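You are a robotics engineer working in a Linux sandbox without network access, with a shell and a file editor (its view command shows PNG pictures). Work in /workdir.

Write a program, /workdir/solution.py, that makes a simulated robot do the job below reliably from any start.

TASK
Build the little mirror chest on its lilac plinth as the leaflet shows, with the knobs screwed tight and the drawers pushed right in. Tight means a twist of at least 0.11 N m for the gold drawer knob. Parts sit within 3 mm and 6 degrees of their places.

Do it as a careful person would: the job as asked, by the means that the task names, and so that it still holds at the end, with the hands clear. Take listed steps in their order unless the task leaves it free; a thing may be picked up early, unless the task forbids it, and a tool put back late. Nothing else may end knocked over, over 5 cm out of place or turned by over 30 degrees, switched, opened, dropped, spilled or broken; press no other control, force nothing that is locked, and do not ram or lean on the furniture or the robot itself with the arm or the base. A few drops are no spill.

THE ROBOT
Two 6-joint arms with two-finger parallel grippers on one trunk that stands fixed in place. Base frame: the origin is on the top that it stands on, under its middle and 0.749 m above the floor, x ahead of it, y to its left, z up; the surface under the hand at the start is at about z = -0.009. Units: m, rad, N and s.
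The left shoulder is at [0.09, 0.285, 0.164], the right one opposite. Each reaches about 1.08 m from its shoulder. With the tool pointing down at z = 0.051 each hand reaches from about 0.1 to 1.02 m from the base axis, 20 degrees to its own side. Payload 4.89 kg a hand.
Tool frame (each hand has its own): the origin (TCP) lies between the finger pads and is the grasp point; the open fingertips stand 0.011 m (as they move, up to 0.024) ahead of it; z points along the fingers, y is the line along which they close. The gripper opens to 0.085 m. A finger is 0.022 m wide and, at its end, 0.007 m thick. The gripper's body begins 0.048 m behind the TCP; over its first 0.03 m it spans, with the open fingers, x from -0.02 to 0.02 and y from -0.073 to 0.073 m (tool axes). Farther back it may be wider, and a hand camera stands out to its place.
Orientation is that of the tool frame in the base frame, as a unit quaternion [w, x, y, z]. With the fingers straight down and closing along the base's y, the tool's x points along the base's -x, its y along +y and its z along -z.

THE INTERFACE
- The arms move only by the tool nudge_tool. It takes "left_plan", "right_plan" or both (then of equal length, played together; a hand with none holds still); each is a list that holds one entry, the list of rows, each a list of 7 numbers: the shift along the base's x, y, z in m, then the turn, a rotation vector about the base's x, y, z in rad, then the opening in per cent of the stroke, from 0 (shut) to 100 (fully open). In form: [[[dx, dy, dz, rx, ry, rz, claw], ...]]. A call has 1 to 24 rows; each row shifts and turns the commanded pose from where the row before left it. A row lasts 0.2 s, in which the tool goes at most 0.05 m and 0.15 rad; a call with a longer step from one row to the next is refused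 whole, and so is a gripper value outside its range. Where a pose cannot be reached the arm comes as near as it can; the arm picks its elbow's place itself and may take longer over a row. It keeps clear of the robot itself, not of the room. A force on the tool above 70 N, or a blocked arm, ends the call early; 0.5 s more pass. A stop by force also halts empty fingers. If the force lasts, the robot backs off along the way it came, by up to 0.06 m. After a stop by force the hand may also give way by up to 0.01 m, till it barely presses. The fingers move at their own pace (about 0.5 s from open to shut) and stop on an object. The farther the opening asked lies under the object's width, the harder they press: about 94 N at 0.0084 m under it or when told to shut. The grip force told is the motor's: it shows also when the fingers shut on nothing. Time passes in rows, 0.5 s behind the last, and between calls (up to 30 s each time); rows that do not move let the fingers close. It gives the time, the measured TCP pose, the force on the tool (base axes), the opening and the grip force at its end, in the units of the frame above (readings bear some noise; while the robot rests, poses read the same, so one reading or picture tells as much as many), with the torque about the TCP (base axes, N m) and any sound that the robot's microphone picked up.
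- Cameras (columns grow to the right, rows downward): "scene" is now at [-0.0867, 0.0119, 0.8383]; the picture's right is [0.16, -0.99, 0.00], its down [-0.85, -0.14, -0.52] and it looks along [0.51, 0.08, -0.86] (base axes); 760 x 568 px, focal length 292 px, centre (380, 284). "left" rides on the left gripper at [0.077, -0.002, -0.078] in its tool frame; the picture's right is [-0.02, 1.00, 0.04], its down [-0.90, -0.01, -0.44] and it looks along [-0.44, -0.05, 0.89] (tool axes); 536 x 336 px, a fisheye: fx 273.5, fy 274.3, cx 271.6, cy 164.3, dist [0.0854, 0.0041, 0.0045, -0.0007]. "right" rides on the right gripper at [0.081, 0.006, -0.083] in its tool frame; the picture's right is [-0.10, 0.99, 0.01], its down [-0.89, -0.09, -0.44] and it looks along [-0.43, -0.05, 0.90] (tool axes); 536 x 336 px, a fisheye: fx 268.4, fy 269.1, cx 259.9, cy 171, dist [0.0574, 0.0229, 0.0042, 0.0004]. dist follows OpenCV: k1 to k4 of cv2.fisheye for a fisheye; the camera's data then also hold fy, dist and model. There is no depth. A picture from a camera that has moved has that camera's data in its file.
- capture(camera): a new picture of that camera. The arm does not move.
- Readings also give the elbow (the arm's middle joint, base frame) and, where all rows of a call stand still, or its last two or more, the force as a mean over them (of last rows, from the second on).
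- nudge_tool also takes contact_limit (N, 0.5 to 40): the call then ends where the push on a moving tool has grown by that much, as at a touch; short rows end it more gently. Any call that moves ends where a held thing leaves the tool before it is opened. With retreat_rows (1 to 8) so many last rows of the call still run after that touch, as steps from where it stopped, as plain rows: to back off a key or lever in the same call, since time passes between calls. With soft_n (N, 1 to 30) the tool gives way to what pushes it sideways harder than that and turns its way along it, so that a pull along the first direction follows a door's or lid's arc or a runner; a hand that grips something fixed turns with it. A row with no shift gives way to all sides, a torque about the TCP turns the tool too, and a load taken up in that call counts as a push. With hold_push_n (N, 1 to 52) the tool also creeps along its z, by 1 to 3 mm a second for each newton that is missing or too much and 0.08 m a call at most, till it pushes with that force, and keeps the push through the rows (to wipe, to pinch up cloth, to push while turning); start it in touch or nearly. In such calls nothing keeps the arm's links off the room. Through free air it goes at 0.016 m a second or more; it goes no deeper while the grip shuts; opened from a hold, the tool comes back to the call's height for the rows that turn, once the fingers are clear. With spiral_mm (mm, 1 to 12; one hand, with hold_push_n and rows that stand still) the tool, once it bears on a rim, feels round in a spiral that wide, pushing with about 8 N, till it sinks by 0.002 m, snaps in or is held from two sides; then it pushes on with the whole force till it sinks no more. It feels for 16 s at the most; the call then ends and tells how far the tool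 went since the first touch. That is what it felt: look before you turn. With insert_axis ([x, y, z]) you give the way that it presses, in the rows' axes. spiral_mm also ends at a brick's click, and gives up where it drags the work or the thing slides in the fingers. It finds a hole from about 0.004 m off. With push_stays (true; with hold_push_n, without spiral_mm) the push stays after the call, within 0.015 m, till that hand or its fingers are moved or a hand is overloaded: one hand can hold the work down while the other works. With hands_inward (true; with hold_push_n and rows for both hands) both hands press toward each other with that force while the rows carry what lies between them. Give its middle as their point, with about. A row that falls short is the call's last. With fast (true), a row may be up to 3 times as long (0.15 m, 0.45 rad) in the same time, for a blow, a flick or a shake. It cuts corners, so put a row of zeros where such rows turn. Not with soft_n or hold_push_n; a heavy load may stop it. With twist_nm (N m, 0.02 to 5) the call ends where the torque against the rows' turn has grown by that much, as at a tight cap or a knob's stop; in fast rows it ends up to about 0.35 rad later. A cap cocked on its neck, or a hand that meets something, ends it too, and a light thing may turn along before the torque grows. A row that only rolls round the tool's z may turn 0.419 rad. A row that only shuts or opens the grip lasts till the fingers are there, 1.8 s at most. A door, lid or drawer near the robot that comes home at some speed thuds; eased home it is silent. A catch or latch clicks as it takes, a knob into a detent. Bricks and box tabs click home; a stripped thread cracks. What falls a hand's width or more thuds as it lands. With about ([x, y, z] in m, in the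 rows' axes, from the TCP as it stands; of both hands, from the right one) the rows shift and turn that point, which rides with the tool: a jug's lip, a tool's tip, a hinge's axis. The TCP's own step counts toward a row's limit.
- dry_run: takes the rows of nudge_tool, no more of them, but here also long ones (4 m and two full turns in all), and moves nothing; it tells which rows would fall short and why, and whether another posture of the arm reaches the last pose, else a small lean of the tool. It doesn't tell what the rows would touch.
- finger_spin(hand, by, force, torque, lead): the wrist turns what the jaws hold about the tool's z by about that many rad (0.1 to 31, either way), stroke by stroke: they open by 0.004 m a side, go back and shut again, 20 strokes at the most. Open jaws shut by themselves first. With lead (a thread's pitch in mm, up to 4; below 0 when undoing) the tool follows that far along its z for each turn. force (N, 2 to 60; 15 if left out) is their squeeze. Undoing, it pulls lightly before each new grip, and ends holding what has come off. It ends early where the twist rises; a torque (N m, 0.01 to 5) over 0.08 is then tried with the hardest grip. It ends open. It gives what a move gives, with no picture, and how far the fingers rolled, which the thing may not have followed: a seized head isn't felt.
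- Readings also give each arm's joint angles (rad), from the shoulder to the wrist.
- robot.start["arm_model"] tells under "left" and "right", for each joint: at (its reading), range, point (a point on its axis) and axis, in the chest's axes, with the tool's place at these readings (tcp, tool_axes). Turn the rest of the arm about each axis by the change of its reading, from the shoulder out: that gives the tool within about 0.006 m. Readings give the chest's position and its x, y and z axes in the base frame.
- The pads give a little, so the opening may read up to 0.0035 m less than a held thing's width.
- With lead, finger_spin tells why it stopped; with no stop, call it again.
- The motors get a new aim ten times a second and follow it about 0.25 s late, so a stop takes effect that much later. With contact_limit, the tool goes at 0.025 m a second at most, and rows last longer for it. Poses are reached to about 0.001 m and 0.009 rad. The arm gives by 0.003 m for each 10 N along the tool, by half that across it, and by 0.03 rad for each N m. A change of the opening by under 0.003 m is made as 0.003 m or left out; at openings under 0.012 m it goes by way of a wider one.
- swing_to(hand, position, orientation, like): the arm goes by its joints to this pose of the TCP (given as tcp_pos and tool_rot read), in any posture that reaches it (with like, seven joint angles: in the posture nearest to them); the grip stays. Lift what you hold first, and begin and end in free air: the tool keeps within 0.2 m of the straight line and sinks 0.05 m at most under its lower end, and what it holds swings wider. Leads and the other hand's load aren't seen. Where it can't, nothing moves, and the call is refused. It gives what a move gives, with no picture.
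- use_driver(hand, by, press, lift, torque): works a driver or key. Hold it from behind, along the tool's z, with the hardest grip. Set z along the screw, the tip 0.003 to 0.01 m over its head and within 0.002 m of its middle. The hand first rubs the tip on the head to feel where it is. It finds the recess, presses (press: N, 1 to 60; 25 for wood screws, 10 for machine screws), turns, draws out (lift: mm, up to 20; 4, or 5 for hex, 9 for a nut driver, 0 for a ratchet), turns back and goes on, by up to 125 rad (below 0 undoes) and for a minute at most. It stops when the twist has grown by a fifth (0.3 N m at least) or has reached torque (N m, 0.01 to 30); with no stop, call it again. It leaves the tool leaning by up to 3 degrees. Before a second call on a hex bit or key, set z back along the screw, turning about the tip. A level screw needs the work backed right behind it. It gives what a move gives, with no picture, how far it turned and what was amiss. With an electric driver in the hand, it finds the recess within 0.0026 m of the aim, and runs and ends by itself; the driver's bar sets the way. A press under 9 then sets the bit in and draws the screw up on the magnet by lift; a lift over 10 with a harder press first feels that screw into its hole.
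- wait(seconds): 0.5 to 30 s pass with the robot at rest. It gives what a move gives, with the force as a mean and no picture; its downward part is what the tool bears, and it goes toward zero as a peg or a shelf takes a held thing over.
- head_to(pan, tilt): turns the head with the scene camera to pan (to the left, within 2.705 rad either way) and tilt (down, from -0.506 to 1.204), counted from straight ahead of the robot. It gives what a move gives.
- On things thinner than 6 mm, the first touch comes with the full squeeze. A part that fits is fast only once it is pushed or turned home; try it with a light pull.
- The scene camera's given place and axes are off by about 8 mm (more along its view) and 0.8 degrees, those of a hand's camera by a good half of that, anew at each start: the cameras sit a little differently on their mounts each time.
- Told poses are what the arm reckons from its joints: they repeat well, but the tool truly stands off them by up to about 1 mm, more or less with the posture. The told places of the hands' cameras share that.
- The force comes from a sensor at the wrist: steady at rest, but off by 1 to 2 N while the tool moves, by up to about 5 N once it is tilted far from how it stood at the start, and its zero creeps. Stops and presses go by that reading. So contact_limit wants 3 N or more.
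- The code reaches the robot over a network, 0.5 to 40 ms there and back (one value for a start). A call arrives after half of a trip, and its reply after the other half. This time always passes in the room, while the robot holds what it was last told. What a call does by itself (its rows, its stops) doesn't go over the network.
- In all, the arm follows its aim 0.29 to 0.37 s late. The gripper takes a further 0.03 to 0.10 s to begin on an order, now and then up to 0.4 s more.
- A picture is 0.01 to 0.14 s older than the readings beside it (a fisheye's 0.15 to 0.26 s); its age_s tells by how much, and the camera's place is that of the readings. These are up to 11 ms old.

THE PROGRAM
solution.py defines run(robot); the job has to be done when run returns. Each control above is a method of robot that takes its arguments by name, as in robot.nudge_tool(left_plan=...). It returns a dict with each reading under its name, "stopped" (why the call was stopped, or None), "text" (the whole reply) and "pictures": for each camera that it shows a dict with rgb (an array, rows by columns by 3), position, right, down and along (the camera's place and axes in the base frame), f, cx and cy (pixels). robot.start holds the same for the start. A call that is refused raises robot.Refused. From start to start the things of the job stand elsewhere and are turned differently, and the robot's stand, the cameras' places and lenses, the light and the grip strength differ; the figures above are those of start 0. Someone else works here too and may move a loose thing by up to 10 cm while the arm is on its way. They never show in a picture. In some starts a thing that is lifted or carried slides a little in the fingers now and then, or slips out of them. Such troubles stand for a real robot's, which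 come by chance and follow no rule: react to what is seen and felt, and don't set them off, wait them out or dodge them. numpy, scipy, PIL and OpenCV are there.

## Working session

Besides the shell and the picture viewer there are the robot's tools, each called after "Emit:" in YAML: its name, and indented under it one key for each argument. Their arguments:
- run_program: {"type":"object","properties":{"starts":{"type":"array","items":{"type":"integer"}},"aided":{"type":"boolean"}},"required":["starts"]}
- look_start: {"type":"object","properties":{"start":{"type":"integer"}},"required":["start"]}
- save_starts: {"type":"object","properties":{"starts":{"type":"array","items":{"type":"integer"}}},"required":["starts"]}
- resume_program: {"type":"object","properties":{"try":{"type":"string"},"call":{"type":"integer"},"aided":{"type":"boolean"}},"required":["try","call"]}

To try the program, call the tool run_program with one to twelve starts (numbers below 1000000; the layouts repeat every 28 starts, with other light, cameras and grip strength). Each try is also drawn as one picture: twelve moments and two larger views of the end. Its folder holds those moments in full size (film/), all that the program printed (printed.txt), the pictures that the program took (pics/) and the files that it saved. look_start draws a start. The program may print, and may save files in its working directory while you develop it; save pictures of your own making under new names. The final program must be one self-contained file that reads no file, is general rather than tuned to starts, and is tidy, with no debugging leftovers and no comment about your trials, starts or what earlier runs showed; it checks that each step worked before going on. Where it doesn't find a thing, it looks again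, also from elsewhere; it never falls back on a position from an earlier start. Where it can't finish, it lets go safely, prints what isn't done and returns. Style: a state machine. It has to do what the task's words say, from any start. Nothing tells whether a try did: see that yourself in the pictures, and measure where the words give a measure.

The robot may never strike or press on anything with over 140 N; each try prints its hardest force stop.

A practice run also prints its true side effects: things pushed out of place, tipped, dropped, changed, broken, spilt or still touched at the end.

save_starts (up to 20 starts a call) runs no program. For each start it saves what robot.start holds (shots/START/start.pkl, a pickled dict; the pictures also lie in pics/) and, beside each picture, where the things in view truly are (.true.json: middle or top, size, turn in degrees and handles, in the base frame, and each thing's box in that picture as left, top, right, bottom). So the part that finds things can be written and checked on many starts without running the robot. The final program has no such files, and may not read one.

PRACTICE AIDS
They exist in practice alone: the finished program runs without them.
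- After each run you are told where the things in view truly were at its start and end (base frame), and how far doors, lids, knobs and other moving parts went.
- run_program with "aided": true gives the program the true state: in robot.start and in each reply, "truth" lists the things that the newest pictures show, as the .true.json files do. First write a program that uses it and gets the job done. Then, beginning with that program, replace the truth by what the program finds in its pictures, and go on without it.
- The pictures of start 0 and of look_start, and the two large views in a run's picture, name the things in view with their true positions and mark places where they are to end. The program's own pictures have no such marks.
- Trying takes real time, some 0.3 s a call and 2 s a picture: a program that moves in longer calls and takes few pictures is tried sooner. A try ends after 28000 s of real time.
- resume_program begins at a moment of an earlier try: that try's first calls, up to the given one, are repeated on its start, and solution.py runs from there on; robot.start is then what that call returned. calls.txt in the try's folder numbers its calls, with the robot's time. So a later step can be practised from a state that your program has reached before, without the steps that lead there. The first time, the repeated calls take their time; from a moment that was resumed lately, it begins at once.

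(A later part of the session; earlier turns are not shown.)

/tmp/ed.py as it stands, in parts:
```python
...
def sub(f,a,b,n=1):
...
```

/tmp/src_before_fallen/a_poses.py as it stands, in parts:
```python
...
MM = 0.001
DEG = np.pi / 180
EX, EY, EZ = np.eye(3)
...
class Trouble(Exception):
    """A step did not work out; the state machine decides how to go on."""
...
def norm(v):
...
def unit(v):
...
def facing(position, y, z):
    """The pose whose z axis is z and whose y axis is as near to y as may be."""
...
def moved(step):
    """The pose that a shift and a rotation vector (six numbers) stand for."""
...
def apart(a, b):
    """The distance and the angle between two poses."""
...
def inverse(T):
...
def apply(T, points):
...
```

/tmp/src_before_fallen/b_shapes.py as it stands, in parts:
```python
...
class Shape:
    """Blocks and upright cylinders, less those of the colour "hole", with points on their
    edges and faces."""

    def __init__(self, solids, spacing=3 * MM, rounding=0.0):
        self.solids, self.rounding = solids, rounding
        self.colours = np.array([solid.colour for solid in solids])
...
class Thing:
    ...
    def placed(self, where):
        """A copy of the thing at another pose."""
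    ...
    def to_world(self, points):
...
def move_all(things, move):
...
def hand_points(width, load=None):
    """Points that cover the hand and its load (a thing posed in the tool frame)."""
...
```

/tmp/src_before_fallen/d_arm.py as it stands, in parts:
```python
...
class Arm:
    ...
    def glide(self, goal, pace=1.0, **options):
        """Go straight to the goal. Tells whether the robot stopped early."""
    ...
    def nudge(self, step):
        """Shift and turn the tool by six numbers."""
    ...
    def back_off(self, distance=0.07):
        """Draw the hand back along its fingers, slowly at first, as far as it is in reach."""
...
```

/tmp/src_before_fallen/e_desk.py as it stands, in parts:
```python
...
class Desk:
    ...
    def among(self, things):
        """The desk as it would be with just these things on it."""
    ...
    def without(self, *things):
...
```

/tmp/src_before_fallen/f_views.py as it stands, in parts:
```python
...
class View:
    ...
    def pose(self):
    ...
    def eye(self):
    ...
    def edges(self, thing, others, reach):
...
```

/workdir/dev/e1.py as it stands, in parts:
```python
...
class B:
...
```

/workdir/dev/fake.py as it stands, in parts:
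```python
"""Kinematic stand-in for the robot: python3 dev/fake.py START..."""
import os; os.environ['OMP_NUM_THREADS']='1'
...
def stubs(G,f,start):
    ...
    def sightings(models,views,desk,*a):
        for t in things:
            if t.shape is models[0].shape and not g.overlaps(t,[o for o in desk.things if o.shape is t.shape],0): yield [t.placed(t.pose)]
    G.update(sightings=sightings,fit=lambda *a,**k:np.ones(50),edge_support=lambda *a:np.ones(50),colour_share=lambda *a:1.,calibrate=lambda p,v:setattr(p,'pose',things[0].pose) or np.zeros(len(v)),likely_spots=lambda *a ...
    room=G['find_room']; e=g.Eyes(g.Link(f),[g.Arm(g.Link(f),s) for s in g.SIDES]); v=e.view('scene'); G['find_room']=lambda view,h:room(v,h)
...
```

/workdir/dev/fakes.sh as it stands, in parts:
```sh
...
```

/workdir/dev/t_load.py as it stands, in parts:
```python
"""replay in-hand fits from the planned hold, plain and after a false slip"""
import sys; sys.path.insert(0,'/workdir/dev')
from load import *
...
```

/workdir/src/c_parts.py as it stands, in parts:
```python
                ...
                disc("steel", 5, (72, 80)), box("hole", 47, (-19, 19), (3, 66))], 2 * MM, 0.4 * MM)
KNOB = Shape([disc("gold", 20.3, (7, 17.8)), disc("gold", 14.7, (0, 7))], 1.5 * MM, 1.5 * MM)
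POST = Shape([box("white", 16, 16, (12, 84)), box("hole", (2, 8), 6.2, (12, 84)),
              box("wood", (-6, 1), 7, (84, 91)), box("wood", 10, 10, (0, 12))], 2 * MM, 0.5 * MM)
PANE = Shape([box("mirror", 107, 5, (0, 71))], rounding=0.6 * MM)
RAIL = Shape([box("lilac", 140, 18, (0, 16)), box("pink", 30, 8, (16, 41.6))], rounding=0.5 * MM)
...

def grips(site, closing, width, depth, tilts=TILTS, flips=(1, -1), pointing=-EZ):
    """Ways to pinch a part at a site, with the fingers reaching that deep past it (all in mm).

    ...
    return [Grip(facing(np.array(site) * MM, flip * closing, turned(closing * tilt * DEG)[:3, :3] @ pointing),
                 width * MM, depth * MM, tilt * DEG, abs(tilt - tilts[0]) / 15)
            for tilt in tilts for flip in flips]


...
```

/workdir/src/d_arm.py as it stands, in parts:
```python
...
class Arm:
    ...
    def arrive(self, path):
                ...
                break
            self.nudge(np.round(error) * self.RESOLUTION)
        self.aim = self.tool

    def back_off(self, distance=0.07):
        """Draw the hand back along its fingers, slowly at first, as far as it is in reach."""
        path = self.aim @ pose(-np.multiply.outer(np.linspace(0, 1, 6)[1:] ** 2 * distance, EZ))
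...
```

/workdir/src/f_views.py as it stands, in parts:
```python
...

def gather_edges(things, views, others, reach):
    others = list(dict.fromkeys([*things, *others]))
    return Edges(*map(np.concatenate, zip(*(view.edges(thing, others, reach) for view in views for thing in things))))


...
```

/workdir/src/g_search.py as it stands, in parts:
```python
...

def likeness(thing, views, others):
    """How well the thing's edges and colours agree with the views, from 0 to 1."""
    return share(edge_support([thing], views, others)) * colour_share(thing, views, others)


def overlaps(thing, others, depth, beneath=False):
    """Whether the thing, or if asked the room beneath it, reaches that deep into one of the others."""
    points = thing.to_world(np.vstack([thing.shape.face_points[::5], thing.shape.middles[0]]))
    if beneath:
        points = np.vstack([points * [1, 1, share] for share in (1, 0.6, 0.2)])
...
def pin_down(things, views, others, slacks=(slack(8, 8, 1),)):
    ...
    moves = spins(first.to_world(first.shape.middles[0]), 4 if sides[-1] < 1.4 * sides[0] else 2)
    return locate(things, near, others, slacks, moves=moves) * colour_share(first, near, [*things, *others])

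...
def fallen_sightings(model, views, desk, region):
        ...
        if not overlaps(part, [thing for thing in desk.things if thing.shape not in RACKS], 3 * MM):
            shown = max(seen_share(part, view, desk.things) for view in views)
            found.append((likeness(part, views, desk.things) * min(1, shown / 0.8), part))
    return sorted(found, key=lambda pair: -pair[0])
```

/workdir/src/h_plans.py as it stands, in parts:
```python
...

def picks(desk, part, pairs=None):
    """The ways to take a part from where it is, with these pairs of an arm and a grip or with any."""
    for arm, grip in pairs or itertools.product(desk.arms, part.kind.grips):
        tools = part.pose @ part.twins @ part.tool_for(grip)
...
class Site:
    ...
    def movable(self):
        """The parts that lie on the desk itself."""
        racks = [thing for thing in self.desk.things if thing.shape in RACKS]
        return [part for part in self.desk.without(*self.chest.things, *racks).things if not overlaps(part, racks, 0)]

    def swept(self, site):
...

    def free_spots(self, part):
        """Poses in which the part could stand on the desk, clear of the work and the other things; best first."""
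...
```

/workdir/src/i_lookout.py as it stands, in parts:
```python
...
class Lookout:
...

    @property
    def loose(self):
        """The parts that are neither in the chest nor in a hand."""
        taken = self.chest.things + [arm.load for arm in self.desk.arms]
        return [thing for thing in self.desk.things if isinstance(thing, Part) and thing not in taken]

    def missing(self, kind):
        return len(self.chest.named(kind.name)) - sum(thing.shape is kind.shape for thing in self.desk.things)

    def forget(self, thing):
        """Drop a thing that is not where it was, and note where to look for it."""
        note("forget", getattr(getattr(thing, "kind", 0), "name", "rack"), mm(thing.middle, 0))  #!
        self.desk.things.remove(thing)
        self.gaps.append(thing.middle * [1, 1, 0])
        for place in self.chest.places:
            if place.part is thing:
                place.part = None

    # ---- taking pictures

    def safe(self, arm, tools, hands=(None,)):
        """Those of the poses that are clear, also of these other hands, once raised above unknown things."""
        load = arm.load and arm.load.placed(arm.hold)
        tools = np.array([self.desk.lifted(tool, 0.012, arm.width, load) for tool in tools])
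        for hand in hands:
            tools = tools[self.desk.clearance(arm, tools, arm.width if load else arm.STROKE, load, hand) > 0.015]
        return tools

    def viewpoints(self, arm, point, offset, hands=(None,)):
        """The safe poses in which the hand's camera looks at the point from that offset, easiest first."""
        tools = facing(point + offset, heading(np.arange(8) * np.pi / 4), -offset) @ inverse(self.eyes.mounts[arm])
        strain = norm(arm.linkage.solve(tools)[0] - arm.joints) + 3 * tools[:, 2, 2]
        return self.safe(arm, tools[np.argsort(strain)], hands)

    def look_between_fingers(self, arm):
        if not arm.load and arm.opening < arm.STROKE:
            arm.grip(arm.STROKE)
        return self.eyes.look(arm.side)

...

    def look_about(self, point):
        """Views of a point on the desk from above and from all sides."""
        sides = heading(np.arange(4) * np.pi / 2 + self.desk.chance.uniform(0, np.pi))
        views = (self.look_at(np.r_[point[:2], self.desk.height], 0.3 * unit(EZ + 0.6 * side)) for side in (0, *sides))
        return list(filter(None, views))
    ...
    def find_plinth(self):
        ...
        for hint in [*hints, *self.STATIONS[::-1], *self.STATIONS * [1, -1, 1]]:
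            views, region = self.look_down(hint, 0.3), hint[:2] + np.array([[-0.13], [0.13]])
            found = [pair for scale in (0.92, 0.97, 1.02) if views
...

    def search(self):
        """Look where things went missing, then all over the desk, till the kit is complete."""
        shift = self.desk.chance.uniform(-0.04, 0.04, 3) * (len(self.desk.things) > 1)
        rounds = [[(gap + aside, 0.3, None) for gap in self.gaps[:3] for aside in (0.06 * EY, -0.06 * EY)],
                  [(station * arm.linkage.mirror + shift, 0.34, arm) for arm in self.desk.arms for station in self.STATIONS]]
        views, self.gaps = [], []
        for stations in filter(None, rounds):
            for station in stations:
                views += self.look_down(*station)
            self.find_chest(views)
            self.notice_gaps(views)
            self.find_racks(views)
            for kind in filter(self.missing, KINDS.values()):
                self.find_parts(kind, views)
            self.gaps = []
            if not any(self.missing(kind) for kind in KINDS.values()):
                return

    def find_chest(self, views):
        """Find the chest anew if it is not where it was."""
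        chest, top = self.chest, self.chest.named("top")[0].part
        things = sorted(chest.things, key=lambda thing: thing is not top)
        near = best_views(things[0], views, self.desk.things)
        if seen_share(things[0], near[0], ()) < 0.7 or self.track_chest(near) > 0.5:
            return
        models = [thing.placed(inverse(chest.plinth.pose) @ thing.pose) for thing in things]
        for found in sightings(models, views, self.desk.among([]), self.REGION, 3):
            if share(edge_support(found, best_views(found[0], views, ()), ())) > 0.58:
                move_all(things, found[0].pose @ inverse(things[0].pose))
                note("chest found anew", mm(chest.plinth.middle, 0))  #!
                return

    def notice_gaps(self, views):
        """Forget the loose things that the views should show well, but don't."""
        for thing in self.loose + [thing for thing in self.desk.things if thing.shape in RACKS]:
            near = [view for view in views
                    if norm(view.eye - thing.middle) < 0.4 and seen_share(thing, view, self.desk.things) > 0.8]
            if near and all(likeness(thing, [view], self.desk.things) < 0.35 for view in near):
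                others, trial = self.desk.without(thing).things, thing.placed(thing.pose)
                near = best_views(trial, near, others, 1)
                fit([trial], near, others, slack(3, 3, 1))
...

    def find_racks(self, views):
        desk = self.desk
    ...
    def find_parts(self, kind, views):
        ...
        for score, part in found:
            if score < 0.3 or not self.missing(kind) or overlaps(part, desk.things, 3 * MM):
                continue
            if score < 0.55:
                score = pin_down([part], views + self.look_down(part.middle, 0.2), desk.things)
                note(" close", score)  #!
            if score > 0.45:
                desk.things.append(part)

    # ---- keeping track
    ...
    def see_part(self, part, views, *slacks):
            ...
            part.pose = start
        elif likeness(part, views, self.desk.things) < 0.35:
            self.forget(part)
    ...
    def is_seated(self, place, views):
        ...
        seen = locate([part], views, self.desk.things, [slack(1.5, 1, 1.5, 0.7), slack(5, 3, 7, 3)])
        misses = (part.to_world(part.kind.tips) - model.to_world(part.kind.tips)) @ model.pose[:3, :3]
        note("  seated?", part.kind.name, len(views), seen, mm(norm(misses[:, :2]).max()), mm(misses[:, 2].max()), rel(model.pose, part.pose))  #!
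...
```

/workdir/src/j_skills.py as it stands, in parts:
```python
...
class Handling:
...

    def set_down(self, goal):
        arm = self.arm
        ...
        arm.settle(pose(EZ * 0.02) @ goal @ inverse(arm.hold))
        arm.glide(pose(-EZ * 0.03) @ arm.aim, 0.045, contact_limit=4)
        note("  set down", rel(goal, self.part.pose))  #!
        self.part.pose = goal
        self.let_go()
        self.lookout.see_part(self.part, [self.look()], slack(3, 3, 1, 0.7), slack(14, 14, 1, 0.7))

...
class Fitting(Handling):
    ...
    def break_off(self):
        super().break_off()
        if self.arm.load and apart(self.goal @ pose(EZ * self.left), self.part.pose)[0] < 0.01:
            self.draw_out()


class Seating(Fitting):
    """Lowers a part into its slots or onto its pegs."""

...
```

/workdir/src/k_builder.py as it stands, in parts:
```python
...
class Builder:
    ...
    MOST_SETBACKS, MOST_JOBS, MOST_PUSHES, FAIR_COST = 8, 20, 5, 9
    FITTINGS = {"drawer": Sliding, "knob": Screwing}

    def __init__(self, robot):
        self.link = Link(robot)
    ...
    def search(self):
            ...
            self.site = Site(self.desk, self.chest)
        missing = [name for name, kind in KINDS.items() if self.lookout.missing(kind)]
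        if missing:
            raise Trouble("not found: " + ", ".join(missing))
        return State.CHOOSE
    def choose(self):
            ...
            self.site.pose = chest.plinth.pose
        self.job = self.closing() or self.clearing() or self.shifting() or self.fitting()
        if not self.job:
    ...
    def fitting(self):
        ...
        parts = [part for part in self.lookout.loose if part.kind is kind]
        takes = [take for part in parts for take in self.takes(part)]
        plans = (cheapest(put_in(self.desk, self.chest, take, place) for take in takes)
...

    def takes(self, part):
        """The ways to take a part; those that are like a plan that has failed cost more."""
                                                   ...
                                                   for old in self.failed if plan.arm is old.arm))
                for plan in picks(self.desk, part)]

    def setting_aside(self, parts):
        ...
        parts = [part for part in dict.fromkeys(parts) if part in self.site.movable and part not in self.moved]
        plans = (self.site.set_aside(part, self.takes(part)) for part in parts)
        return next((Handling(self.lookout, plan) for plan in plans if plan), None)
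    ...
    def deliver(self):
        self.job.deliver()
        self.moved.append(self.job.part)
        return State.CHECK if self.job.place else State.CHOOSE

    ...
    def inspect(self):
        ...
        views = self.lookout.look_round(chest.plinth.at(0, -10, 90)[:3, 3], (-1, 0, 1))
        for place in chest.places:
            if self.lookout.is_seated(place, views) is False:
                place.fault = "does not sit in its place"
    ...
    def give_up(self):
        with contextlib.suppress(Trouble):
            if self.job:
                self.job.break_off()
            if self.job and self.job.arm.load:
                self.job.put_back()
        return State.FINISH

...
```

View /workdir/my/v.png

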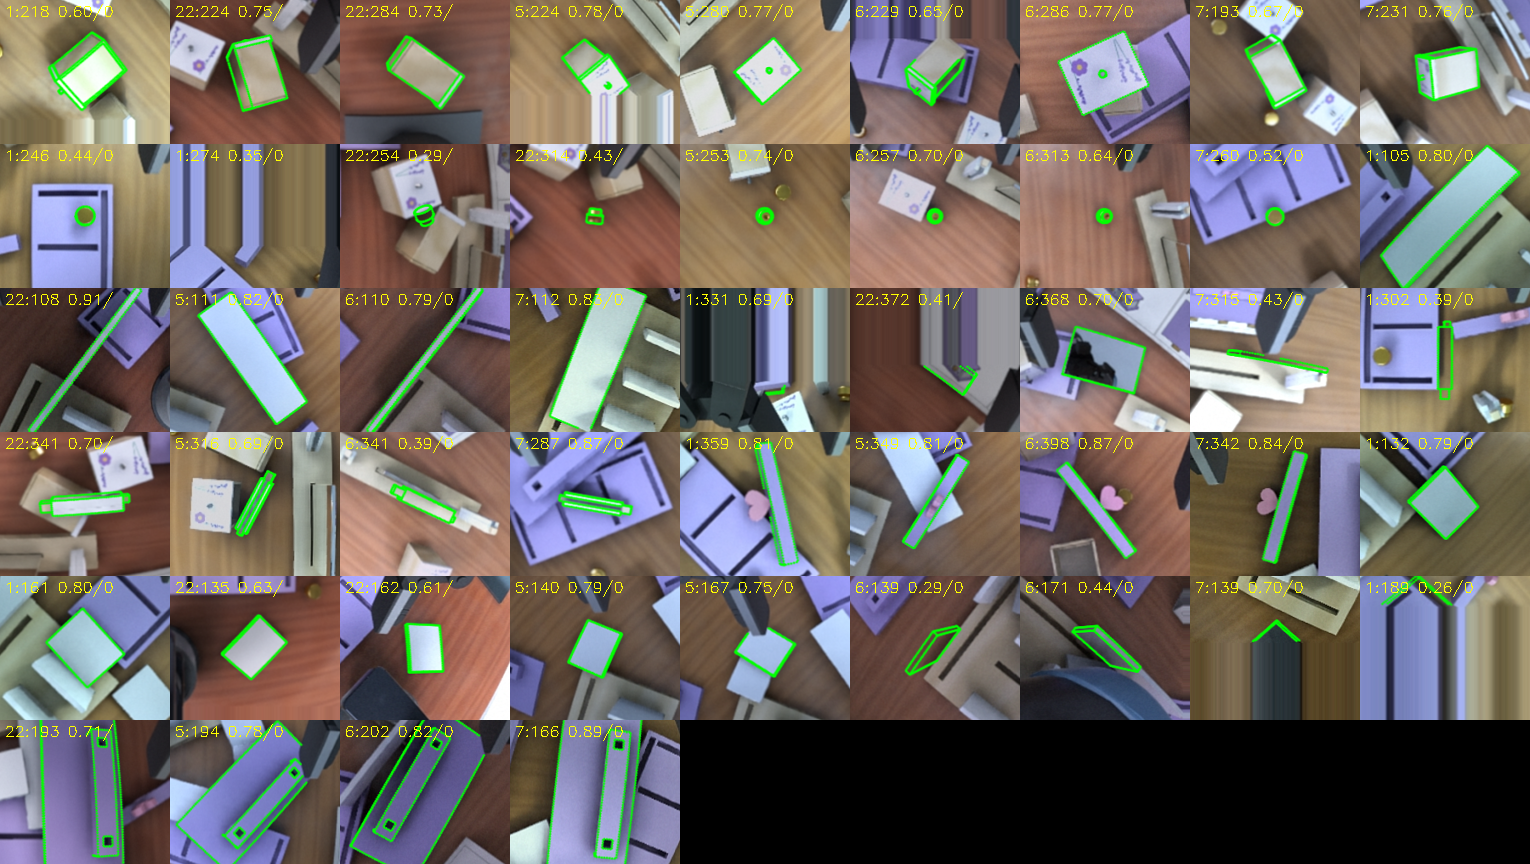

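```bash
cd /workdir; cat > /tmp/p2.py <<'EOF'
import sys; sys.path.insert(0,'/workdir/dev')
from ed import sub
# clarity
sub('b_shapes.py','''    edges and faces."""

    def __init__(self, solids, spacing=3 * MM, rounding=0.0):
        self.solids, self.rounding = solids, rounding''','''    edges and faces. The clarity is less than one if it mirrors its background, which hides edges."""

    def __init__(self, solids, spacing=3 * MM, rounding=0.0, clarity=1.0):
        self.solids, self.rounding, self.clarity = solids, rounding, clarity''')
sub('c_parts.py','''(0, 7))], 1.5 * MM, 1.5 * MM)''','''(0, 7))], 1.5 * MM, 1.5 * MM, 0.75)''')
sub('c_parts.py','''(0, 71))], rounding=0.6 * MM)''','''(0, 71))], rounding=0.6 * MM, clarity=0.9)''')
sub('g_search.py','''def likeness(thing, views, others):
    """How well the thing's edges and colours agree with the views, from 0 to 1."""
    return share(edge_support([thing], views, others)) * colour_share(thing, views, others)
''','''def likeness(thing, views, others):
    """How well the thing's edges agree with the views, from 0 to about 1."""
    return share(edge_support([thing], views, others)) / thing.shape.clarity


def around(point, reach):
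    """The square region of the desk around a point."""
    return point[:2] + np.array([[-reach], [reach]])
''')
sub('g_search.py','''    return locate(things, near, others, slacks, moves=moves) * colour_share(first, near, [*things, *others])''',
'''    seen = locate(things, near, others, slacks, moves=moves)
    return seen / first.shape.clarity * colour_share(first, near, [*things, *others])''')
sub('g_search.py','''            shown = max(seen_share(part, view, desk.things) for view in views)
            found.append((likeness(part, views, desk.things) * min(1, shown / 0.8), part))''',
'''            shown = min(1, max(seen_share(part, view, desk.things) for view in views) / 0.8)
            found.append((likeness(part, views, desk.things) * colour_share(part, views, desk.things) * shown, part))''')
sub('f_views.py','''def gather_edges(things, views, others, reach):
''','''def gather_edges(things, views, others, reach):
    if not views:
        raise Trouble("no camera could be brought into place")
''')
# parts
sub('c_parts.py','''    @property
    def rests(self):
        """The poses in which the part can lie at height zero, the upright one first."""
        ups = []
        for up in (EZ, EX, EY, -EX, -EY, -EZ):
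            if all((self.twins[:, :3, :3] @ up @ other).max() < 0.9 for other in ups):
                ups.append(up)
        turns = [inverse(facing((0, 0, 0), np.roll(up, -1), up)) for up in ups]
        return [pose(-EZ * apply(turn, self.shape.cover)[:, 2].min() * self.scale) @ turn for turn in turns]
''','''    @property
    def upright(self):
        return (self.pose @ self.twins)[:, 2, 2].max() > np.cos(5 * DEG)

    @property
    def ups(self):
        """The part's own directions that may point up, less those that are like another."""
        ups = []
        for up in (EZ, EX, EY, -EX, -EY, -EZ):
            if all((self.twins[:, :3, :3] @ up @ other).max() < 0.9 for other in ups):
                ups.append(up)
        return ups

    @property
    def rests(self):
        """The poses in which the part can lie at height zero, the upright one first."""
        turns = [inverse(facing((0, 0, 0), np.roll(up, -1), up)) for up in self.ups]
        return [pose(-EZ * apply(turn, self.shape.cover)[:, 2].min() * self.scale) @ turn for turn in turns]

    @property
    def all_grips(self):
        """The usual grips and, if the part has fallen over, grips on its main block from every side."""
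        middle, half, found = self.shape.middles[0] / MM, self.shape.halves[0] / MM, list(self.kind.grips)
        for up, closing in itertools.product([] if self.upright else self.ups, np.eye(3)):
            height, width = 2 * half @ np.abs(up), 2 * half @ closing
            if not up @ closing and width < 75:
                for aside, depth in itertools.product((0, -0.6, 0.6), {min(height - 1.3, most) for most in (13, 24)}):
                    site = middle + half * (up + aside * np.cross(up, closing))
                    found += grips(site, closing, width, depth, (0, 30, -30, 45, -45, 58, -58), pointing=-up,
                                   cost=abs(aside) * norm(half) / 25)
        return found

    def can_rest(self, rest, grip):
        """Whether the hand points down and clears the desk when it holds the part so in that pose."""
        tools = rest @ self.twins @ self.tool_for(grip)
        tools = tools[tools[:, 2, 2] < -0.3]
        return (apply(tools, hand_points(grip.width * self.scale))[..., 2].min(1) > MM).any()
''')
sub('c_parts.py','''flips=(1, -1), pointing=-EZ):''','''flips=(1, -1), pointing=-EZ, cost=0.0):''')
sub('c_parts.py','''tilt * DEG, abs(tilt - tilts[0]) / 15)''','''tilt * DEG, cost + abs(tilt - tilts[0]) / 15)''')
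# plans
sub('h_plans.py','''def picks(desk, part, pairs=None):
    """The ways to take a part from where it is, with these pairs of an arm and a grip or with any."""
    for arm, grip in pairs or itertools.product(desk.arms, part.kind.grips):''','''def picks(desk, part, pairs=None):
    """The ways to take a part from where it is, with these pairs of an arm and a grip or with any."""
    for arm, grip in pairs or itertools.product(desk.arms, part.all_grips):''')
sub('h_plans.py','''        """The parts that lie on the desk itself."""
        racks = [thing for thing in self.desk.things if thing.shape in RACKS]
        return [part for part in self.desk.without(*self.chest.things, *racks).things if not overlaps(part, racks, 0)]
''','''        """The parts that are neither in the chest nor in a rack's slot."""
        racks = [thing for thing in self.desk.things if thing.shape in RACKS]
        return [part for part in self.desk.without(*self.chest.things, *racks).things if not overlaps(part, racks, 4 * MM)]

    def astray(self):
        """The parts that have fallen over or lie on other things."""
        return [part for part in self.movable
                if not part.upright or part.to_world(part.shape.cover)[:, 2].min() > self.desk.height + 4 * MM]
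''')
s=open('/workdir/src/h_plans.py').read(); s=s[:s.index('    def free_spots')]+'''    def free_spots(self, part, rest):
        """Poses in which the part could rest so on the desk, clear of the work and the other things; best first."""
        cell, low = 0.01, np.array([-0.1, -0.55])
        grid = level_grid(low, (0.8, 0.7), self.desk.height + 6 * MM, cell)
        claimed = np.vstack([self.swept(self.pose), apply(self.pose, np.vstack([self.AROUND, self.APRON]))])
        room = np.min([spatial.KDTree(claimed).query(grid)[0],
                       *(thing.gap(grid, 0.06) for thing in self.desk.without(part).things + self.desk.fixtures)], 0)
        spots = pose(level_grid((0.08, -0.4), (0.62, 0.5), self.desk.height, 0.035).reshape(-1, 1, 3))
        turns = np.array(spins((0, 0, 0), 1 if part.shape is KNOB and rest[2, 2] else 10))
        spots = (spots @ turns @ rest).reshape(-1, 4, 4)
        cells = np.round((apply(spots, part.shape.cover)[..., :2] - low) / cell).astype(int)
        gaps = room[cells[..., 0], cells[..., 1]].min(1)
        order = np.argsort(norm(spots[:, :3, 3] - part.middle) - 8 * gaps)
        return spots[order[gaps[order] > 0.02]]

    def set_aside(self, part, takes):
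        """A plan that stands the part on a free spot from which it can go on to its place, or None.

        A fallen part may first have to be laid on another face, from which it can be turned farther.
        """
        desk, chest = self.preview()
        place = next(place for place, real in zip(chest.places, self.chest.places) if real.kind is part.kind and not real.part)
        onward = sorted(self.puts(desk.without(place.part), chest, place), key=lambda plan: plan.cost + plan.grip.cost)
        onward = [(plan.arm, plan.grip) for plan in onward[:4] if plan.cost < np.inf]
        later = self.desk if place.part else self.preview(self.movable)[0]
        takes, rests = sorted(takes, key=lambda plan: plan.cost), part.rests
        for k, rest in enumerate(rests[:1] if part.upright else rests):
            usable = [take for take in takes if part.can_rest(rest, take.grip)][:8]
            if k and usable:
                turning = [grip for grip in sorted(part.all_grips, key=lambda grip: grip.cost)
                           if part.can_rest(rest, grip) and any(part.can_rest(better, grip) for better in rests[:k])]
                onward = list(itertools.product(desk.arms, turning[:4]))
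            for spot in self.free_spots(part, rest)[:200] if usable and onward else ():
                if any(plan.cost - plan.grip.cost < self.HANDY for plan in picks(later.without(part), part.placed(spot), onward)):
                    plan = cheapest(put_down(self.desk, take, spot) for take in usable)
                    if plan:
                        return plan
        return None
'''
open('/workdir/src/h_plans.py','w').write(s)
# lookout
s=open('/workdir/src/i_lookout.py').read(); a=s.index('    def search(self):'); b=s.index('    def find_racks')
s=s[:a]+'''    def search(self):
        """Look about where things went missing and then, if the kit is not complete, all over the desk."""
        gaps, self.gaps = self.gaps[:2], []
        for gap in gaps:
            views = self.look_about(gap, 0.3)
            self.take_stock(views)
            for kind in self.lacking:
                self.find_fallen(kind, views, around(gap, 0.17))
        if self.lacking or not gaps:
            shift = self.desk.chance.uniform(-0.04, 0.04, 3) * (len(self.desk.things) > 1)
            views = [view for arm, station in itertools.product(self.desk.arms, self.STATIONS)
                     for view in self.look_down(station * arm.linkage.mirror + shift, 0.34, arm)]
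            self.take_stock(views)
            for kind in self.lacking:
                self.find_parts(kind, views)
            for kind in self.lacking:
                self.find_fallen(kind, views, self.REGION)
        self.gaps = []

    def take_stock(self, views):
        if not views:
            raise Trouble("the desk could not be looked at")
        self.find_chest(views)
        self.notice_gaps(views)
        self.find_racks(views)

    def find_chest(self, views):
        """Find the chest anew if it is not where it was."""
        chest, top = self.chest, self.chest.named("top")[0].part
        things = sorted(chest.things, key=lambda thing: thing is not top)
        near = best_views(things[0], views, self.desk.things)
        if seen_share(things[0], near[0], ()) < 0.7 or self.track_chest(near) > 0.5:
            return
        models = [thing.placed(inverse(chest.plinth.pose) @ thing.pose) for thing in things]
        for score, found in sightings(models, views, self.desk.among([]), self.REGION, 3)[:1]:
            note("chest anew?", score, mm(found.middle, 0))  #!
            if score > 0.5:
                move_all(things, found.pose @ inverse(things[0].pose))

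    def notice_gaps(self, views):
        """Forget the things that the views should show well, but don't."""
        for thing in self.desk.without(self.chest.plinth, *(arm.load for arm in self.desk.arms)).things:
            others, trial = self.desk.without(thing).things, thing.placed(thing.pose)
            near = [view for view in views if norm(view.eye - thing.middle) < 0.42 and seen_share(thing, view, others) > 0.6]
            if near and all(likeness(trial, [view], others) < 0.5 for view in near):
                near = best_views(trial, near, others)
                fit([trial], near, others, slack(3, 3, 1))
                note(" doubt", getattr(getattr(thing, "kind", 0), "name", "rack"), likeness(trial, near, others))  #!
                if likeness(trial, near, others) < 0.38:
                    self.forget(thing)

'''+s[b:]
open('/workdir/src/i_lookout.py','w').write(s)
sub('i_lookout.py','''    def forget(self, thing):''','''    @property
    def lacking(self):
        return [kind for kind in KINDS.values() if self.missing(kind)]

    def forget(self, thing):''')
sub('i_lookout.py','''    def look_about(self, point):''','''    def look_about(self, point, distance):''')
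sub('i_lookout.py','''0.3 * unit(EZ + 0.6 * side)''','''distance * unit(EZ + 0.6 * side)''')
sub('i_lookout.py','''hint[:2] + np.array([[-0.13], [0.13]])''','''around(hint, 0.13)''')
sub('i_lookout.py','''            if score < 0.3 or not self.missing(kind) or overlaps(part, desk.things, 3 * MM):
                continue
            if score < 0.55:
                score = pin_down([part], views + self.look_down(part.middle, 0.2), desk.things)
                note(" close", score)  #!
            if score > 0.45:
                desk.things.append(part)
''','''            if score < 0.33 or not self.missing(kind) or overlaps(part, desk.things, 3 * MM):
                continue
            if score < 0.6:
                score = pin_down([part], views + self.look_down(part.middle, 0.2), desk.things)
                note(" close", score)  #!
            if score > 0.5:
                desk.things.append(part)

    def find_fallen(self, kind, views, region):
        """Find parts that may lie any way up; each likely one is looked at from near by."""
        desk, model, spots = self.desk, Part(kind, pose(), self.chest.scale), []
        for score, guess in fallen_sightings(model, views, desk, region):
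            if score < 0.33 or not self.missing(kind) or len(spots) > 2:
                break
            if all(norm(guess.middle - spot) > 0.03 for spot in spots):
                spots.append(guess.middle)
                near = self.look_about(guess.middle, 0.22) or views
                found = fallen_sightings(model, near, desk, around(guess.middle, 0.04))[:1]
                note("fallen?", kind.name, score, mm(guess.middle, 0), [(round(s, 2), mm(p.middle, 0), r1(p.pose[2, :3], 2)) for s, p in found])  #!
                desk.things += [part for score, part in found if score > 0.55]
''')
sub('i_lookout.py','''        elif likeness(part, views, self.desk.things) < 0.35:''','''        elif likeness(part, views, self.desk.things) < 0.4:''')
sub('i_lookout.py','''        misses = (part.to_world(part.kind.tips) - model.to_world(part.kind.tips)) @ model.pose[:3, :3]''',
'''        mouths = part.kind.tips + EZ * part.kind.depth
        misses = (part.to_world(mouths) - model.to_world(mouths)) @ model.pose[:3, :3]''')
# arm
sub('d_arm.py','''            self.nudge(np.round(error) * self.RESOLUTION)
        self.aim = self.tool
''','''            self.nudge(np.round(error) * self.RESOLUTION)
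        self.aim = self.tool
        if apart(self.aim, goal)[0] > 4 * MM:
            raise Trouble(f"the {self.side} arm did not arrive")
''')
# skills
sub('j_skills.py','''        arm.glide(pose(-EZ * 0.03) @ arm.aim, 0.045, contact_limit=4)
        note("  set down", rel(goal, self.part.pose))  #!
        self.part.pose = goal
        self.let_go()
''','''        self.lower()
        note("  set down", rel(goal, self.part.pose))  #!
        self.part.pose = goal
''')
sub('j_skills.py','''    def set_down(self, goal):''','''    def lower(self):
        """Go straight down till the part bears on something, and let it go there."""
        height = self.part.to_world(self.part.shape.cover)[:, 2].min() - self.desk.height
        self.arm.glide(pose(-EZ * (height + 0.01)) @ self.arm.aim, 0.045, contact_limit=4)
        self.let_go()

    def set_down(self, goal):''')
sub('j_skills.py','''        super().break_off()
        if self.helper.busy:
            self.helper.busy = False
            self.helper.back_off()
''','''        try:
            super().break_off()
        finally:
            if self.helper.busy:
                self.helper.busy = False
                self.helper.back_off()
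''')
# builder
sub('k_builder.py','''        missing = [name for name, kind in KINDS.items() if self.lookout.missing(kind)]
        if missing:
            raise Trouble("not found: " + ", ".join(missing))''','''        if self.lookout.lacking:
            raise Trouble("not found: " + ", ".join(kind.name for kind in self.lookout.lacking))''')
sub('k_builder.py','''self.job = self.closing() or''','''self.job = self.setting_aside(self.site.astray()) or self.closing() or''')
sub('k_builder.py','''        takes = [take for part in parts for take in self.takes(part)]''','''        takes = [take for part in parts for take in self.takes(part, kind.grips)]''')
sub('k_builder.py','''    def takes(self, part):''','''    def takes(self, part, grips):''')
sub('k_builder.py','''for plan in picks(self.desk, part)]''','''for plan in picks(self.desk, part, itertools.product(self.desk.arms, grips))]''')
sub('k_builder.py','''self.site.set_aside(part, self.takes(part))''','''self.site.set_aside(part, self.takes(part, part.all_grips))''')
sub('k_builder.py','''        self.moved.append(self.job.part)
''','''        if self.job.part.upright:
            self.moved.append(self.job.part)
''')
sub('k_builder.py','''        for place in chest.places:
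            if self.lookout.is_seated(place, views) is False:''','''        for place in chest.places:
            if place.kind.name not in self.ENCLOSED and self.lookout.is_seated(place, views) is False:''')
sub('k_builder.py','''    FITTINGS = {"drawer": Sliding, "knob": Screwing}
''','''    FITTINGS = {"drawer": Sliding, "knob": Screwing}
    ENCLOSED = "long wall", "short wall", "pane"
''')
sub('k_builder.py','''        with contextlib.suppress(Trouble):
            if self.job:
                self.job.break_off()
            if self.job and self.job.arm.load:
                self.job.put_back()
        return State.FINISH''','''        for step in (self.job.break_off, self.job.put_back, self.job.lower) if self.job else ():
            with contextlib.suppress(Trouble):
                step()
            if not self.job.arm.load:
                break
        return State.FINISH''')
# fake
sub('dev/fake.py','''        for t in things:
            if t.shape is models[0].shape and not g.overlaps(t,[o for o in desk.things if o.shape is t.shape],0): yield [t.placed(t.pose)]''',
'''        return [(1.,t.placed(t.pose)) for t in things if t.shape is models[0].shape and not g.overlaps(t,[o for o in desk.things if o.shape is t.shape],0)]''')
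sub('dev/fake.py','''likely_spots=lambda *a:[things[0].pose]''','''likely_spots=lambda *a:[(1,things[0].pose)]''')
EOF
python3 /tmp/p2.py && time python3 dev/bench.py | cut -c1-330
```

```text
024_start13 16s miss [] []
    R[0.84, 0.37, 0.23] 0.90 0.75 0.84 0.82 0.78 R[0.68, 0.08, 0.03] 0.83 0.70 0.73 to[0.82] dr[0.79, 0.75, 0.72, 0.31, 0.31] ra[0.82, 0.31] kn[0.98, 0.86, 0.86, 0.7, 0.4, 0.36]
024_start23 17s miss [] []
    R[0.79, 0.32, 0.24] 0.79 0.71 0.75 0.77 0.83 R[0.8, 0.4, 0.04] 0.83 0.84 0.83 to[0.76] dr[0.86, 0.8, 0.79, 0.35, 0.27] ra[0.83, 0.38, 0.26] kn[0.96, 0.92, 0.86, 0.45, 0.29]
024_start4 15s miss [] []
    R[0.85, 0.32, 0.15] 0.92 0.77 0.83 0.85 0.82 R[0.71, 0.1, 0.01] 0.82 0.75 0.73 to[0.95] dr[0.82, 0.8, 0.74, 0.37, 0.36, 0.34, 0.33, 0.32] ra[0.77, 0.49, 0.37] kn[0.95, 0.94, 0.85, 0.41, 0.33]
025_start0 16s miss [] []
    R[0.84, 0.35, 0.1] 0.88 0.81 0.82 0.82 0.82 R[0.65, 0.29, 0.19] 0.81 0.77 0.71 to[0.9] dr[0.83, 0.7, 0.66, 0.32, 0.28] ra[0.8, 0.51, 0.46] kn[0.94, 0.93, 0.91, 0.44, 0.38]
025_start1 16s miss [] []
    R[0.79, 0.36, 0.09] 0.89 0.82 0.75 0.79 0.78 R[0.8, 0.09, 0.09] 0.79 0.84 0.82 to[0.85] dr[0.81, 0.8, 0.76, 0.27, 0.27, 0.27] ra[0.69, 0.39, 0.37, 0.33] kn[1.07, 0.97, 0.91, 0.3]
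025_start12 16s miss [] []
    R[0.83, 0.42, 0.37] 0.90 0.79 0.87 0.81 0.81 R[0.69, 0.05, 0.05] 0.73 0.62 0.71 to[0.88] dr[0.68, 0.65, 0.56, 0.38, 0.37, 0.36, 0.3, 0.28] 0.56 ra[0.72, 0.34, 0.3] kn[0.8, 0.79, 0.61, 0.4, 0.29]
025_start2 16s miss [] []
    R[0.79, 0.48, 0.38] 0.80 0.77 0.76 0.85 0.76 R[0.75, 0.33, 0.33] 0.81 0.89 0.76 to[0.77] dr[0.82, 0.78, 0.67, 0.38, 0.36, 0.35, 0.33, 0.31] ra[0.81, 0.36] kn[1.04, 0.98, 0.92, 0.58, 0.39]
025_start22 17s miss [] []
    R[0.75, 0.39, 0.15] 0.87 0.74 0.77 0.79 0.77 R[0.64, 0.36, 0.04] 0.69 0.64 0.71 to[0.92] dr[0.68, 0.65, 0.64, 0.26, 0.25] ra[0.86, 0.64] kn[0.68, 0.67, 0.64]
025_start3 16s miss [] []
    R[0.81, 0.38, 0.29] 0.85 0.74 0.77 0.87 0.91 R[0.65, 0.35, 0.04] 0.76 0.74 0.79 to[0.87] dr[0.85, 0.82, 0.8, 0.34, 0.29, 0.28] ra[0.78, 0.5] kn[1.02, 0.93, 0.78, 0.45, 0.39]
025_start39 15s miss [('top', [657.0, 279.0])] ['top']
    R[0.76, 0.51, 0.43] 0.88 0.75 0.80 0.85 0.81 R[0.72, 0.36, 0.32] 0.85 0.68 0.85 to[] dr[0.74, 0.67, 0.65, 0.38, 0.38, 0.36, 0.3, 0.26] ra[0.88, 0.34] kn[0.96, 0.88, 0.85, 0.54]
025_start41 16s miss [] []
    R[0.86, 0.34, 0.23] 0.89 0.87 0.84 0.83 0.80 R[0.63, 0.28, 0.26] 0.72 0.58 0.60 to[0.82] dr[0.71, 0.67, 0.63, 0.3, 0.29, 0.25] ra[0.83] kn[0.72, 0.69, 0.59, 0.34, 0.26] 0.60
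025_start5 16s miss [] []
    R[0.82, 0.41, 0.39] 0.94 0.75 0.82 0.76 0.81 R[0.74, 0.42, 0.33] 0.80 0.78 0.85 to[0.83] dr[0.81, 0.8, 0.7, 0.7, 0.3, 0.27, 0.27, 0.27] ra[0.77, 0.74] kn[1.09, 0.99, 0.87, 0.32, 0.31]
025_start6 17s miss [] []
    R[0.71, 0.4, 0.13] 0.80 0.74 0.75 0.77 0.67 R[0.61, 0.05, 0.03] 0.71 0.79 0.69 to[0.83] dr[0.78, 0.69, 0.66, 0.31, 0.26, 0.25] ra[0.77, 0.35, 0.32] kn[0.89, 0.87, 0.74]
025_start7 16s miss [] []
    R[0.82, 0.3, 0.14] 0.84 0.87 0.80 0.86 0.83 R[0.65, 0.18, 0.04] 0.65 0.76 0.69 to[0.94] dr[0.75, 0.64, 0.57, 0.36, 0.32, 0.32, 0.31] 0.56 ra[0.84, 0.83, 0.57, 0.48] kn[0.86, 0.85, 0.73, 0.43, 0.34]
025_start8 16s miss [] []
    R[0.79, 0.46, 0.16] 0.80 0.76 0.80 0.80 0.86 R[0.62, 0.09, 0.05] 0.72 0.78 0.62 to[0.85] dr[0.75, 0.67, 0.6, 0.37, 0.37, 0.3, 0.3, 0.29] ra[0.91, 0.69] kn[0.87, 0.83, 0.76, 0.54, 0.5, 0.39]
real	2m10.135s
user	3m56.601s
sys	0m2.385s
```

```bash
cd /workdir; ls shots | tr '\n' ' '; time dev/fakes.sh 0 1 2 3 4 5 6 7 8 9 10 39 12 13 2>&1 | cut -c1-250
```

```text
0 1 10 12 13 14 15 16 17 18 19 2 20 21 22 23 24 25 26 27 3 39 4 5 6 7 8 9 start 0 t 913 calls 616 pics 148 cpu 44 | DRAG drawer knob rail  | 1 The chest is built.;
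start 1 t 883 calls 593 pics 144 cpu 47 | rail drawer  | 1 The chest is built.;
start 2 t 918 calls 595 pics 143 cpu 67 | DRAG knob  | 1 The chest is built.;
start 3 t 903 calls 593 pics 144 cpu 58 | drawer DRAG  | 1 The chest is built.;
start 4 t 889 calls 587 pics 144 cpu 41 | DRAG knob  | 1 The chest is built.;
start 5 t 915 calls 608 pics 146 cpu 64 | knob knob DRAG  | 1 The chest is built.;
start 6 t 932 calls 603 pics 144 cpu 37 | drawer knob  | 1 The chest is built.;
start 7 t 908 calls 613 pics 148 cpu 56 | DRAG drawer drawer knob  | 1 The chest is built.;
start 8 t 911 calls 590 pics 144 cpu 51 | DRAG drawer  | 1 The chest is built.;
start 9 t 895 calls 590 pics 144 cpu 47 | DRAG drawer  | 1 The chest is built.;
start 10 t 986 calls 645 pics 151 cpu 91 | drawer DRAG drawer drawer drawer rail  | 1 The chest is built.;
start 39 t 892 calls 593 pics 144 cpu 64 | knob DRAG  | 1 The chest is built.;
start 12 t 915 calls 597 pics 143 cpu 68 | DRAG drawer drawer  | 1 The chest is built.;
start 13 t 879 calls 580 pics 142 cpu 35 | drawer  | 1 The chest is built.;
real	6m35.838s
user	12m39.373s
sys	0m6.129s
```

```bash
cd /workdir; time dev/fakes.sh 14 15 16 17 18 19 20 21 22 23 24 25 26 27 2>&1 | cut -c1-250
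```

```text
start 14 t 1000 calls 649 pics 152 cpu 50 | drawer rail DRAG knob drawer knob  | 1 The chest is built.;
start 15 t 895 calls 585 pics 144 cpu 72 | DRAG knob  | 1 The chest is built.;
start 16 t 853 calls 575 pics 142 cpu 32 | DRAG  | 1 The chest is built.;
start 17 t 891 calls 574 pics 140 cpu 46 | DRAG  | 1 The chest is built.;
start 18 t 939 calls 608 pics 144 cpu 45 | DRAG rail drawer  | 1 The chest is built.;
start 19 t 1009 calls 643 pics 150 cpu 97 | drawer rail DRAG drawer knob  | 1 The chest is built.;
start 20 t 907 calls 608 pics 146 cpu 55 | knob DRAG drawer  | 1 The chest is built.;
start 21 t 921 calls 601 pics 143 cpu 68 | drawer DRAG  | 1 The chest is built.;
start 22 t 348 calls 218 pics 61 cpu 27 | drawer rail DRAG knob knob  | 9 CHOOSE: there is no way to fit the short wall;1 Not done: a short wall is not fitted; a top is not fit;
start 23 t 867 calls 584 pics 143 cpu 39 | DRAG drawer  | 1 The chest is built.;
start 24 t 891 calls 574 pics 135 cpu 62 | DRAG rail  | 1 The chest is built.;
start 25 t 933 calls 604 pics 143 cpu 69 | drawer DRAG knob  | 1 The chest is built.;
start 26 t 884 calls 594 pics 144 cpu 36 | knob rail  | 1 The chest is built.;
start 27 t 911 calls 590 pics 142 cpu 97 | DRAG knob  | 1 The chest is built.;
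real	7m28.963s
user	13m8.974s
sys	0m6.076s
```

```bash
cd /workdir; cat dev/whynot.py dev/top.py | cut -c1-260; grep -v "^.*==\|chest\|load\|lined\|pushed" runs/fake22/log.txt | tail -22 | cut -c1-200
```

```text
"""python3 dev/whynot.py RUN[:CALL] KIND"""
import sys; sys.path.insert(0,'/workdir/dev')
from load import *
a=sys.argv[1]; b=state(a.split(':')[0],int((a+':9999').split(':')[1])); d=b.desk
for part in [p for p in b.lookout.loose if p.kind.name==sys.argv[2]][:1]:
    print(mm(part.middle,0))
    for arm in d.arms:
        for g in part.kind.grips[:int(sys.argv[3]) if len(sys.argv)>3 else 8]:
            T=part.pose@part.twins@part.tool_for(g); T=T[T[:,2,2]<-.3][:1 if part.kind.name!='x' else 9]
            for t in T:
                W=[why(d,arm,w,g.width*part.scale+PICK_GAP) for w in backed(t,(0,.03,HOVER))[0]]
                print(arm.side,round(g.tilt/DEG),r1(t[:3,0]),W[0],'|',W[2],'| ref',[len(d.refuges(arm,w)) for w in backed(t,(0,HOVER))[0]])
    P=list(picks(d,part)); print([(p.arm.side,round(p.grip.tilt/DEG),round(p.cost,1),round(min(put_in(d,b.chest,p,pl).cost for pl in b.chest.open if pl.kind is part.kind),1)) for p in P])
"""top view of the desk model: python3 dev/top.py RUN:CALL ... -> my/v.png"""
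from load import *
import load
def topview(b,k=620,label=''):
    im=np.full((int(.9*k),int(1.3*k),3),255,np.uint8); P=lambda p:np.round(np.c_[(.7-p[...,1].ravel())*k,(.8-p[...,0].ravel())*k]).astype(np.int32)
    for t in b.desk.fixtures+b.desk.things:
        for m,h,f in zip(t.shape.middles,t.shape.halves,t.shape.full):
            if f: cv2.polylines(im,[cv2.convexHull(P(t.to_world(m+h*CORNERS)))],True,(0,0,0) if t in b.desk.things else (150,150,150),1,cv2.LINE_AA)
        if t.shape in (DRAWER,PLINTH) and t.pose[2,2]>.9: cv2.arrowedLine(im,*map(tuple,P(np.array([t.at()[:3,3],t.at(0,45 if t.shape is DRAWER else -90)[:3,3]]))),(255,0,0),1,cv2.LINE_AA)
    if b.site: cv2.polylines(im,[cv2.convexHull(P(apply(b.site.pose,Site.FOOT)))],True,(0,160,0),1,cv2.LINE_AA)
    for a in b.desk.arms: cv2.circle(im,tuple(P(a.tool[:3,3])[0]),5,(0,0,255),-1)
    cv2.putText(im,label,(5,20),0,.7,(200,0,0),2); return im
if __name__=='__main__':
    mont([topview(state(a.split(':')[0],int((a+':9999').split(':')[1])),430,a) for a in sys.argv[1:]],3,'my/v.png',1)
  266 #219   part short wall 1.0 50 1.0 [0.0, 0.0, 0.0, 0.0, 0.0, 0.0]
  271 #223   grip 7.2 7.2 [0.0, 0.0, 0.0]
  293 #243   seated? short wall 1 1.0 0.0 0.0 [0.0, 0.0, 0.0, 0.0, 0.0, -0.0]
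  293 #243 plan Handling knob right 4.38 tilt 0.0
  301 #247   part knob 1.0 50 1.33 [0.0, 0.0, 0.0, 0.0, 0.0, 0.0]
  306 #251   grip 21.6 21.6 [0.0, 0.0, 0.0]
  319 #257   set down [0.0, 0.0, -10.0, -0.0, 0.0, 0.0]
  319 #259   part knob 1.0 50 1.33 [0.0, 0.0, 0.0, 0.0, 0.0, 0.0]
  319 #259 plan Handling knob right 4.17 tilt 55.0
  326 #263   part knob 1.0 50 1.33 [0.0, 0.0, 0.0, 0.0, 0.0, 0.0]
  331 #267   grip 21.6 21.6 [0.0, 0.0, 0.0]
  341 #273   set down [0.0, 0.0, -10.0, -0.0, 0.0, 0.0]
  342 #275   part knob 1.0 50 1.33 [0.0, 0.0, 0.0, 0.0, 0.0, 0.0]
  342 #275 TROUBLE there is no way to fit the short wall
  344 #277 TROUBLE there is no way to fit the short wall
  344 #277 TROUBLE there is no way to fit the short wall
  344 #277 TROUBLE there is no way to fit the short wall
  344 #277 TROUBLE there is no way to fit the short wall
  344 #277 TROUBLE there is no way to fit the short wall
  344 #277 TROUBLE there is no way to fit the short wall
  344 #277 TROUBLE there is no way to fit the short wall
  344 #277 TROUBLE there is no way to fit the short wall
```

```bash
cd /workdir; python3 dev/whynot.py fake22 "short wall" 14 | cut -c1-160; python3 dev/top.py fake22
```

```text
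[34.0, 285.0, 28.0]
left 0 [-1.0, -0.3, 0.0] reach [0.41, -1.66, 2.78, 1.12, 1.57, 0.71] | reach [0.41, -1.44, 2.55, 1.11, 1.57, 0.71] | ref [20, 20]
left 0 [1.0, 0.3, 0.0] reach [0.41, -1.66, 2.78, 1.12, 1.57, -2.43] | reach [0.41, -1.44, 2.55, 1.11, 1.57, -2.43] | ref [20, 20]
left 15 [-0.9, -0.3, 0.3] reach [-0.28, -1.74, 2.71, 0.7, 1.57, 0.02] | reach [-0.49, -1.5, 2.48, 0.73, 1.62, -0.19] | ref [20, 20]
left 15 [0.9, 0.3, -0.3] reach [-0.28, -1.74, 2.71, 0.7, 1.57, -3.12] | reach [-0.49, -1.5, 2.48, 0.73, 1.62, 2.95] | ref [20, 20]
left -15 [-0.9, -0.3, -0.3] reach [1.21, -1.05, 2.85, 1.81, 1.83, 1.5] | corner-arm[6] -197 | ref [20, 20]
left -15 [0.9, 0.3, 0.3] reach [1.21, -1.05, 2.85, 1.81, 1.83, -1.64] | corner-arm[6] -197 | ref [20, 20]
left 30 [-0.8, -0.3, 0.5] reach [-0.73, -1.71, 2.72, 0.53, 1.78, -0.38] | reach [-0.43, -1.13, 2.56, 0.9, 1.63, -0.11] | ref [20, 20]
left 30 [0.8, 0.3, -0.5] reach [-0.73, -1.71, 2.72, 0.53, 1.78, 2.76] | reach [-0.43, -1.13, 2.56, 0.9, 1.63, 3.03] | ref [20, 20]
left -30 [-0.8, -0.3, -0.5] corner-arm[8] -208 | corner-arm[8] -220 | ref [20, 20]
left -30 [0.8, 0.3, 0.5] corner-arm[8] -208 | corner-arm[8] -220 | ref [20, 20]
left 45 [-0.7, -0.2, 0.7] reach [-0.43, -1.05, 2.83, 1.0, 1.66, -0.09] | hand-self[76] -88 | ref [20, 20]
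left 45 [0.7, 0.2, -0.7] reach [-0.43, -1.05, 2.83, 1.0, 1.66, 3.05] | reach [-0.37, -0.72, 2.59, 1.09, 1.62, 3.09] | ref [20, 20]
left -45 [-0.7, -0.2, -0.7] corner-arm[8] -106 | corner-arm[8] -116 | ref [20, 20]
left -45 [0.7, 0.2, 0.7] corner-arm[8] -106 | corner-arm[8] -116 | ref [20, 20]
right 0 [-1.0, -0.3, 0.0] hand-other[27] -6 | hand-other[27] 2 | ref [0, 0]
right 0 [1.0, 0.3, 0.0] hand-other[59] -4 | hand-other[60] 7 | ref [0, 0]
right 15 [-0.9, -0.3, 0.3] arm-other[31] -16 | hand-other[27] -18 | ref [0, 0]
right 15 [0.9, 0.3, -0.3] hand-other[59] -16 | hand-other[60] -11 | ref [0, 0]
right -15 [-0.9, -0.3, -0.3] hand-other[27] 2 | hand-other[27] 29 | ref [0, 0]
right -15 [0.9, 0.3, 0.3] hand-other[60] 8 | hand-other[62] 29 | ref [0, 0]
right 30 [-0.8, -0.3, 0.5] arm-other[31] -22 | hand-other[48] -23 | ref [0, 0]
right 30 [0.8, 0.3, -0.5] arm-other[31] -22 | hand-other[18] -22 | ref [0, 0]
right -30 [-0.8, -0.3, -0.5] short wall[0] 8 | pole-arm[16] -9 | ref [0, 0]
right -30 [0.8, 0.3, 0.5] short wall[0] 8 | pole-arm[16] -9 | ref [0, 0]
right 45 [-0.7, -0.2, 0.7] hand-other[68] -20 | hand-other[48] -14 | ref [0, 0]
right 45 [0.7, 0.2, -0.7] hand-other[59] -25 | hand-other[18] -20 | ref [0, 0]
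right -45 [-0.7, -0.2, -0.7] pole-arm[15] -7 | pole-arm[15] -50 | ref [0, 0]
right -45 [0.7, 0.2, 0.7] pole-arm[15] -7 | pole-arm[15] -50 | ref [0, 0]
[]
```

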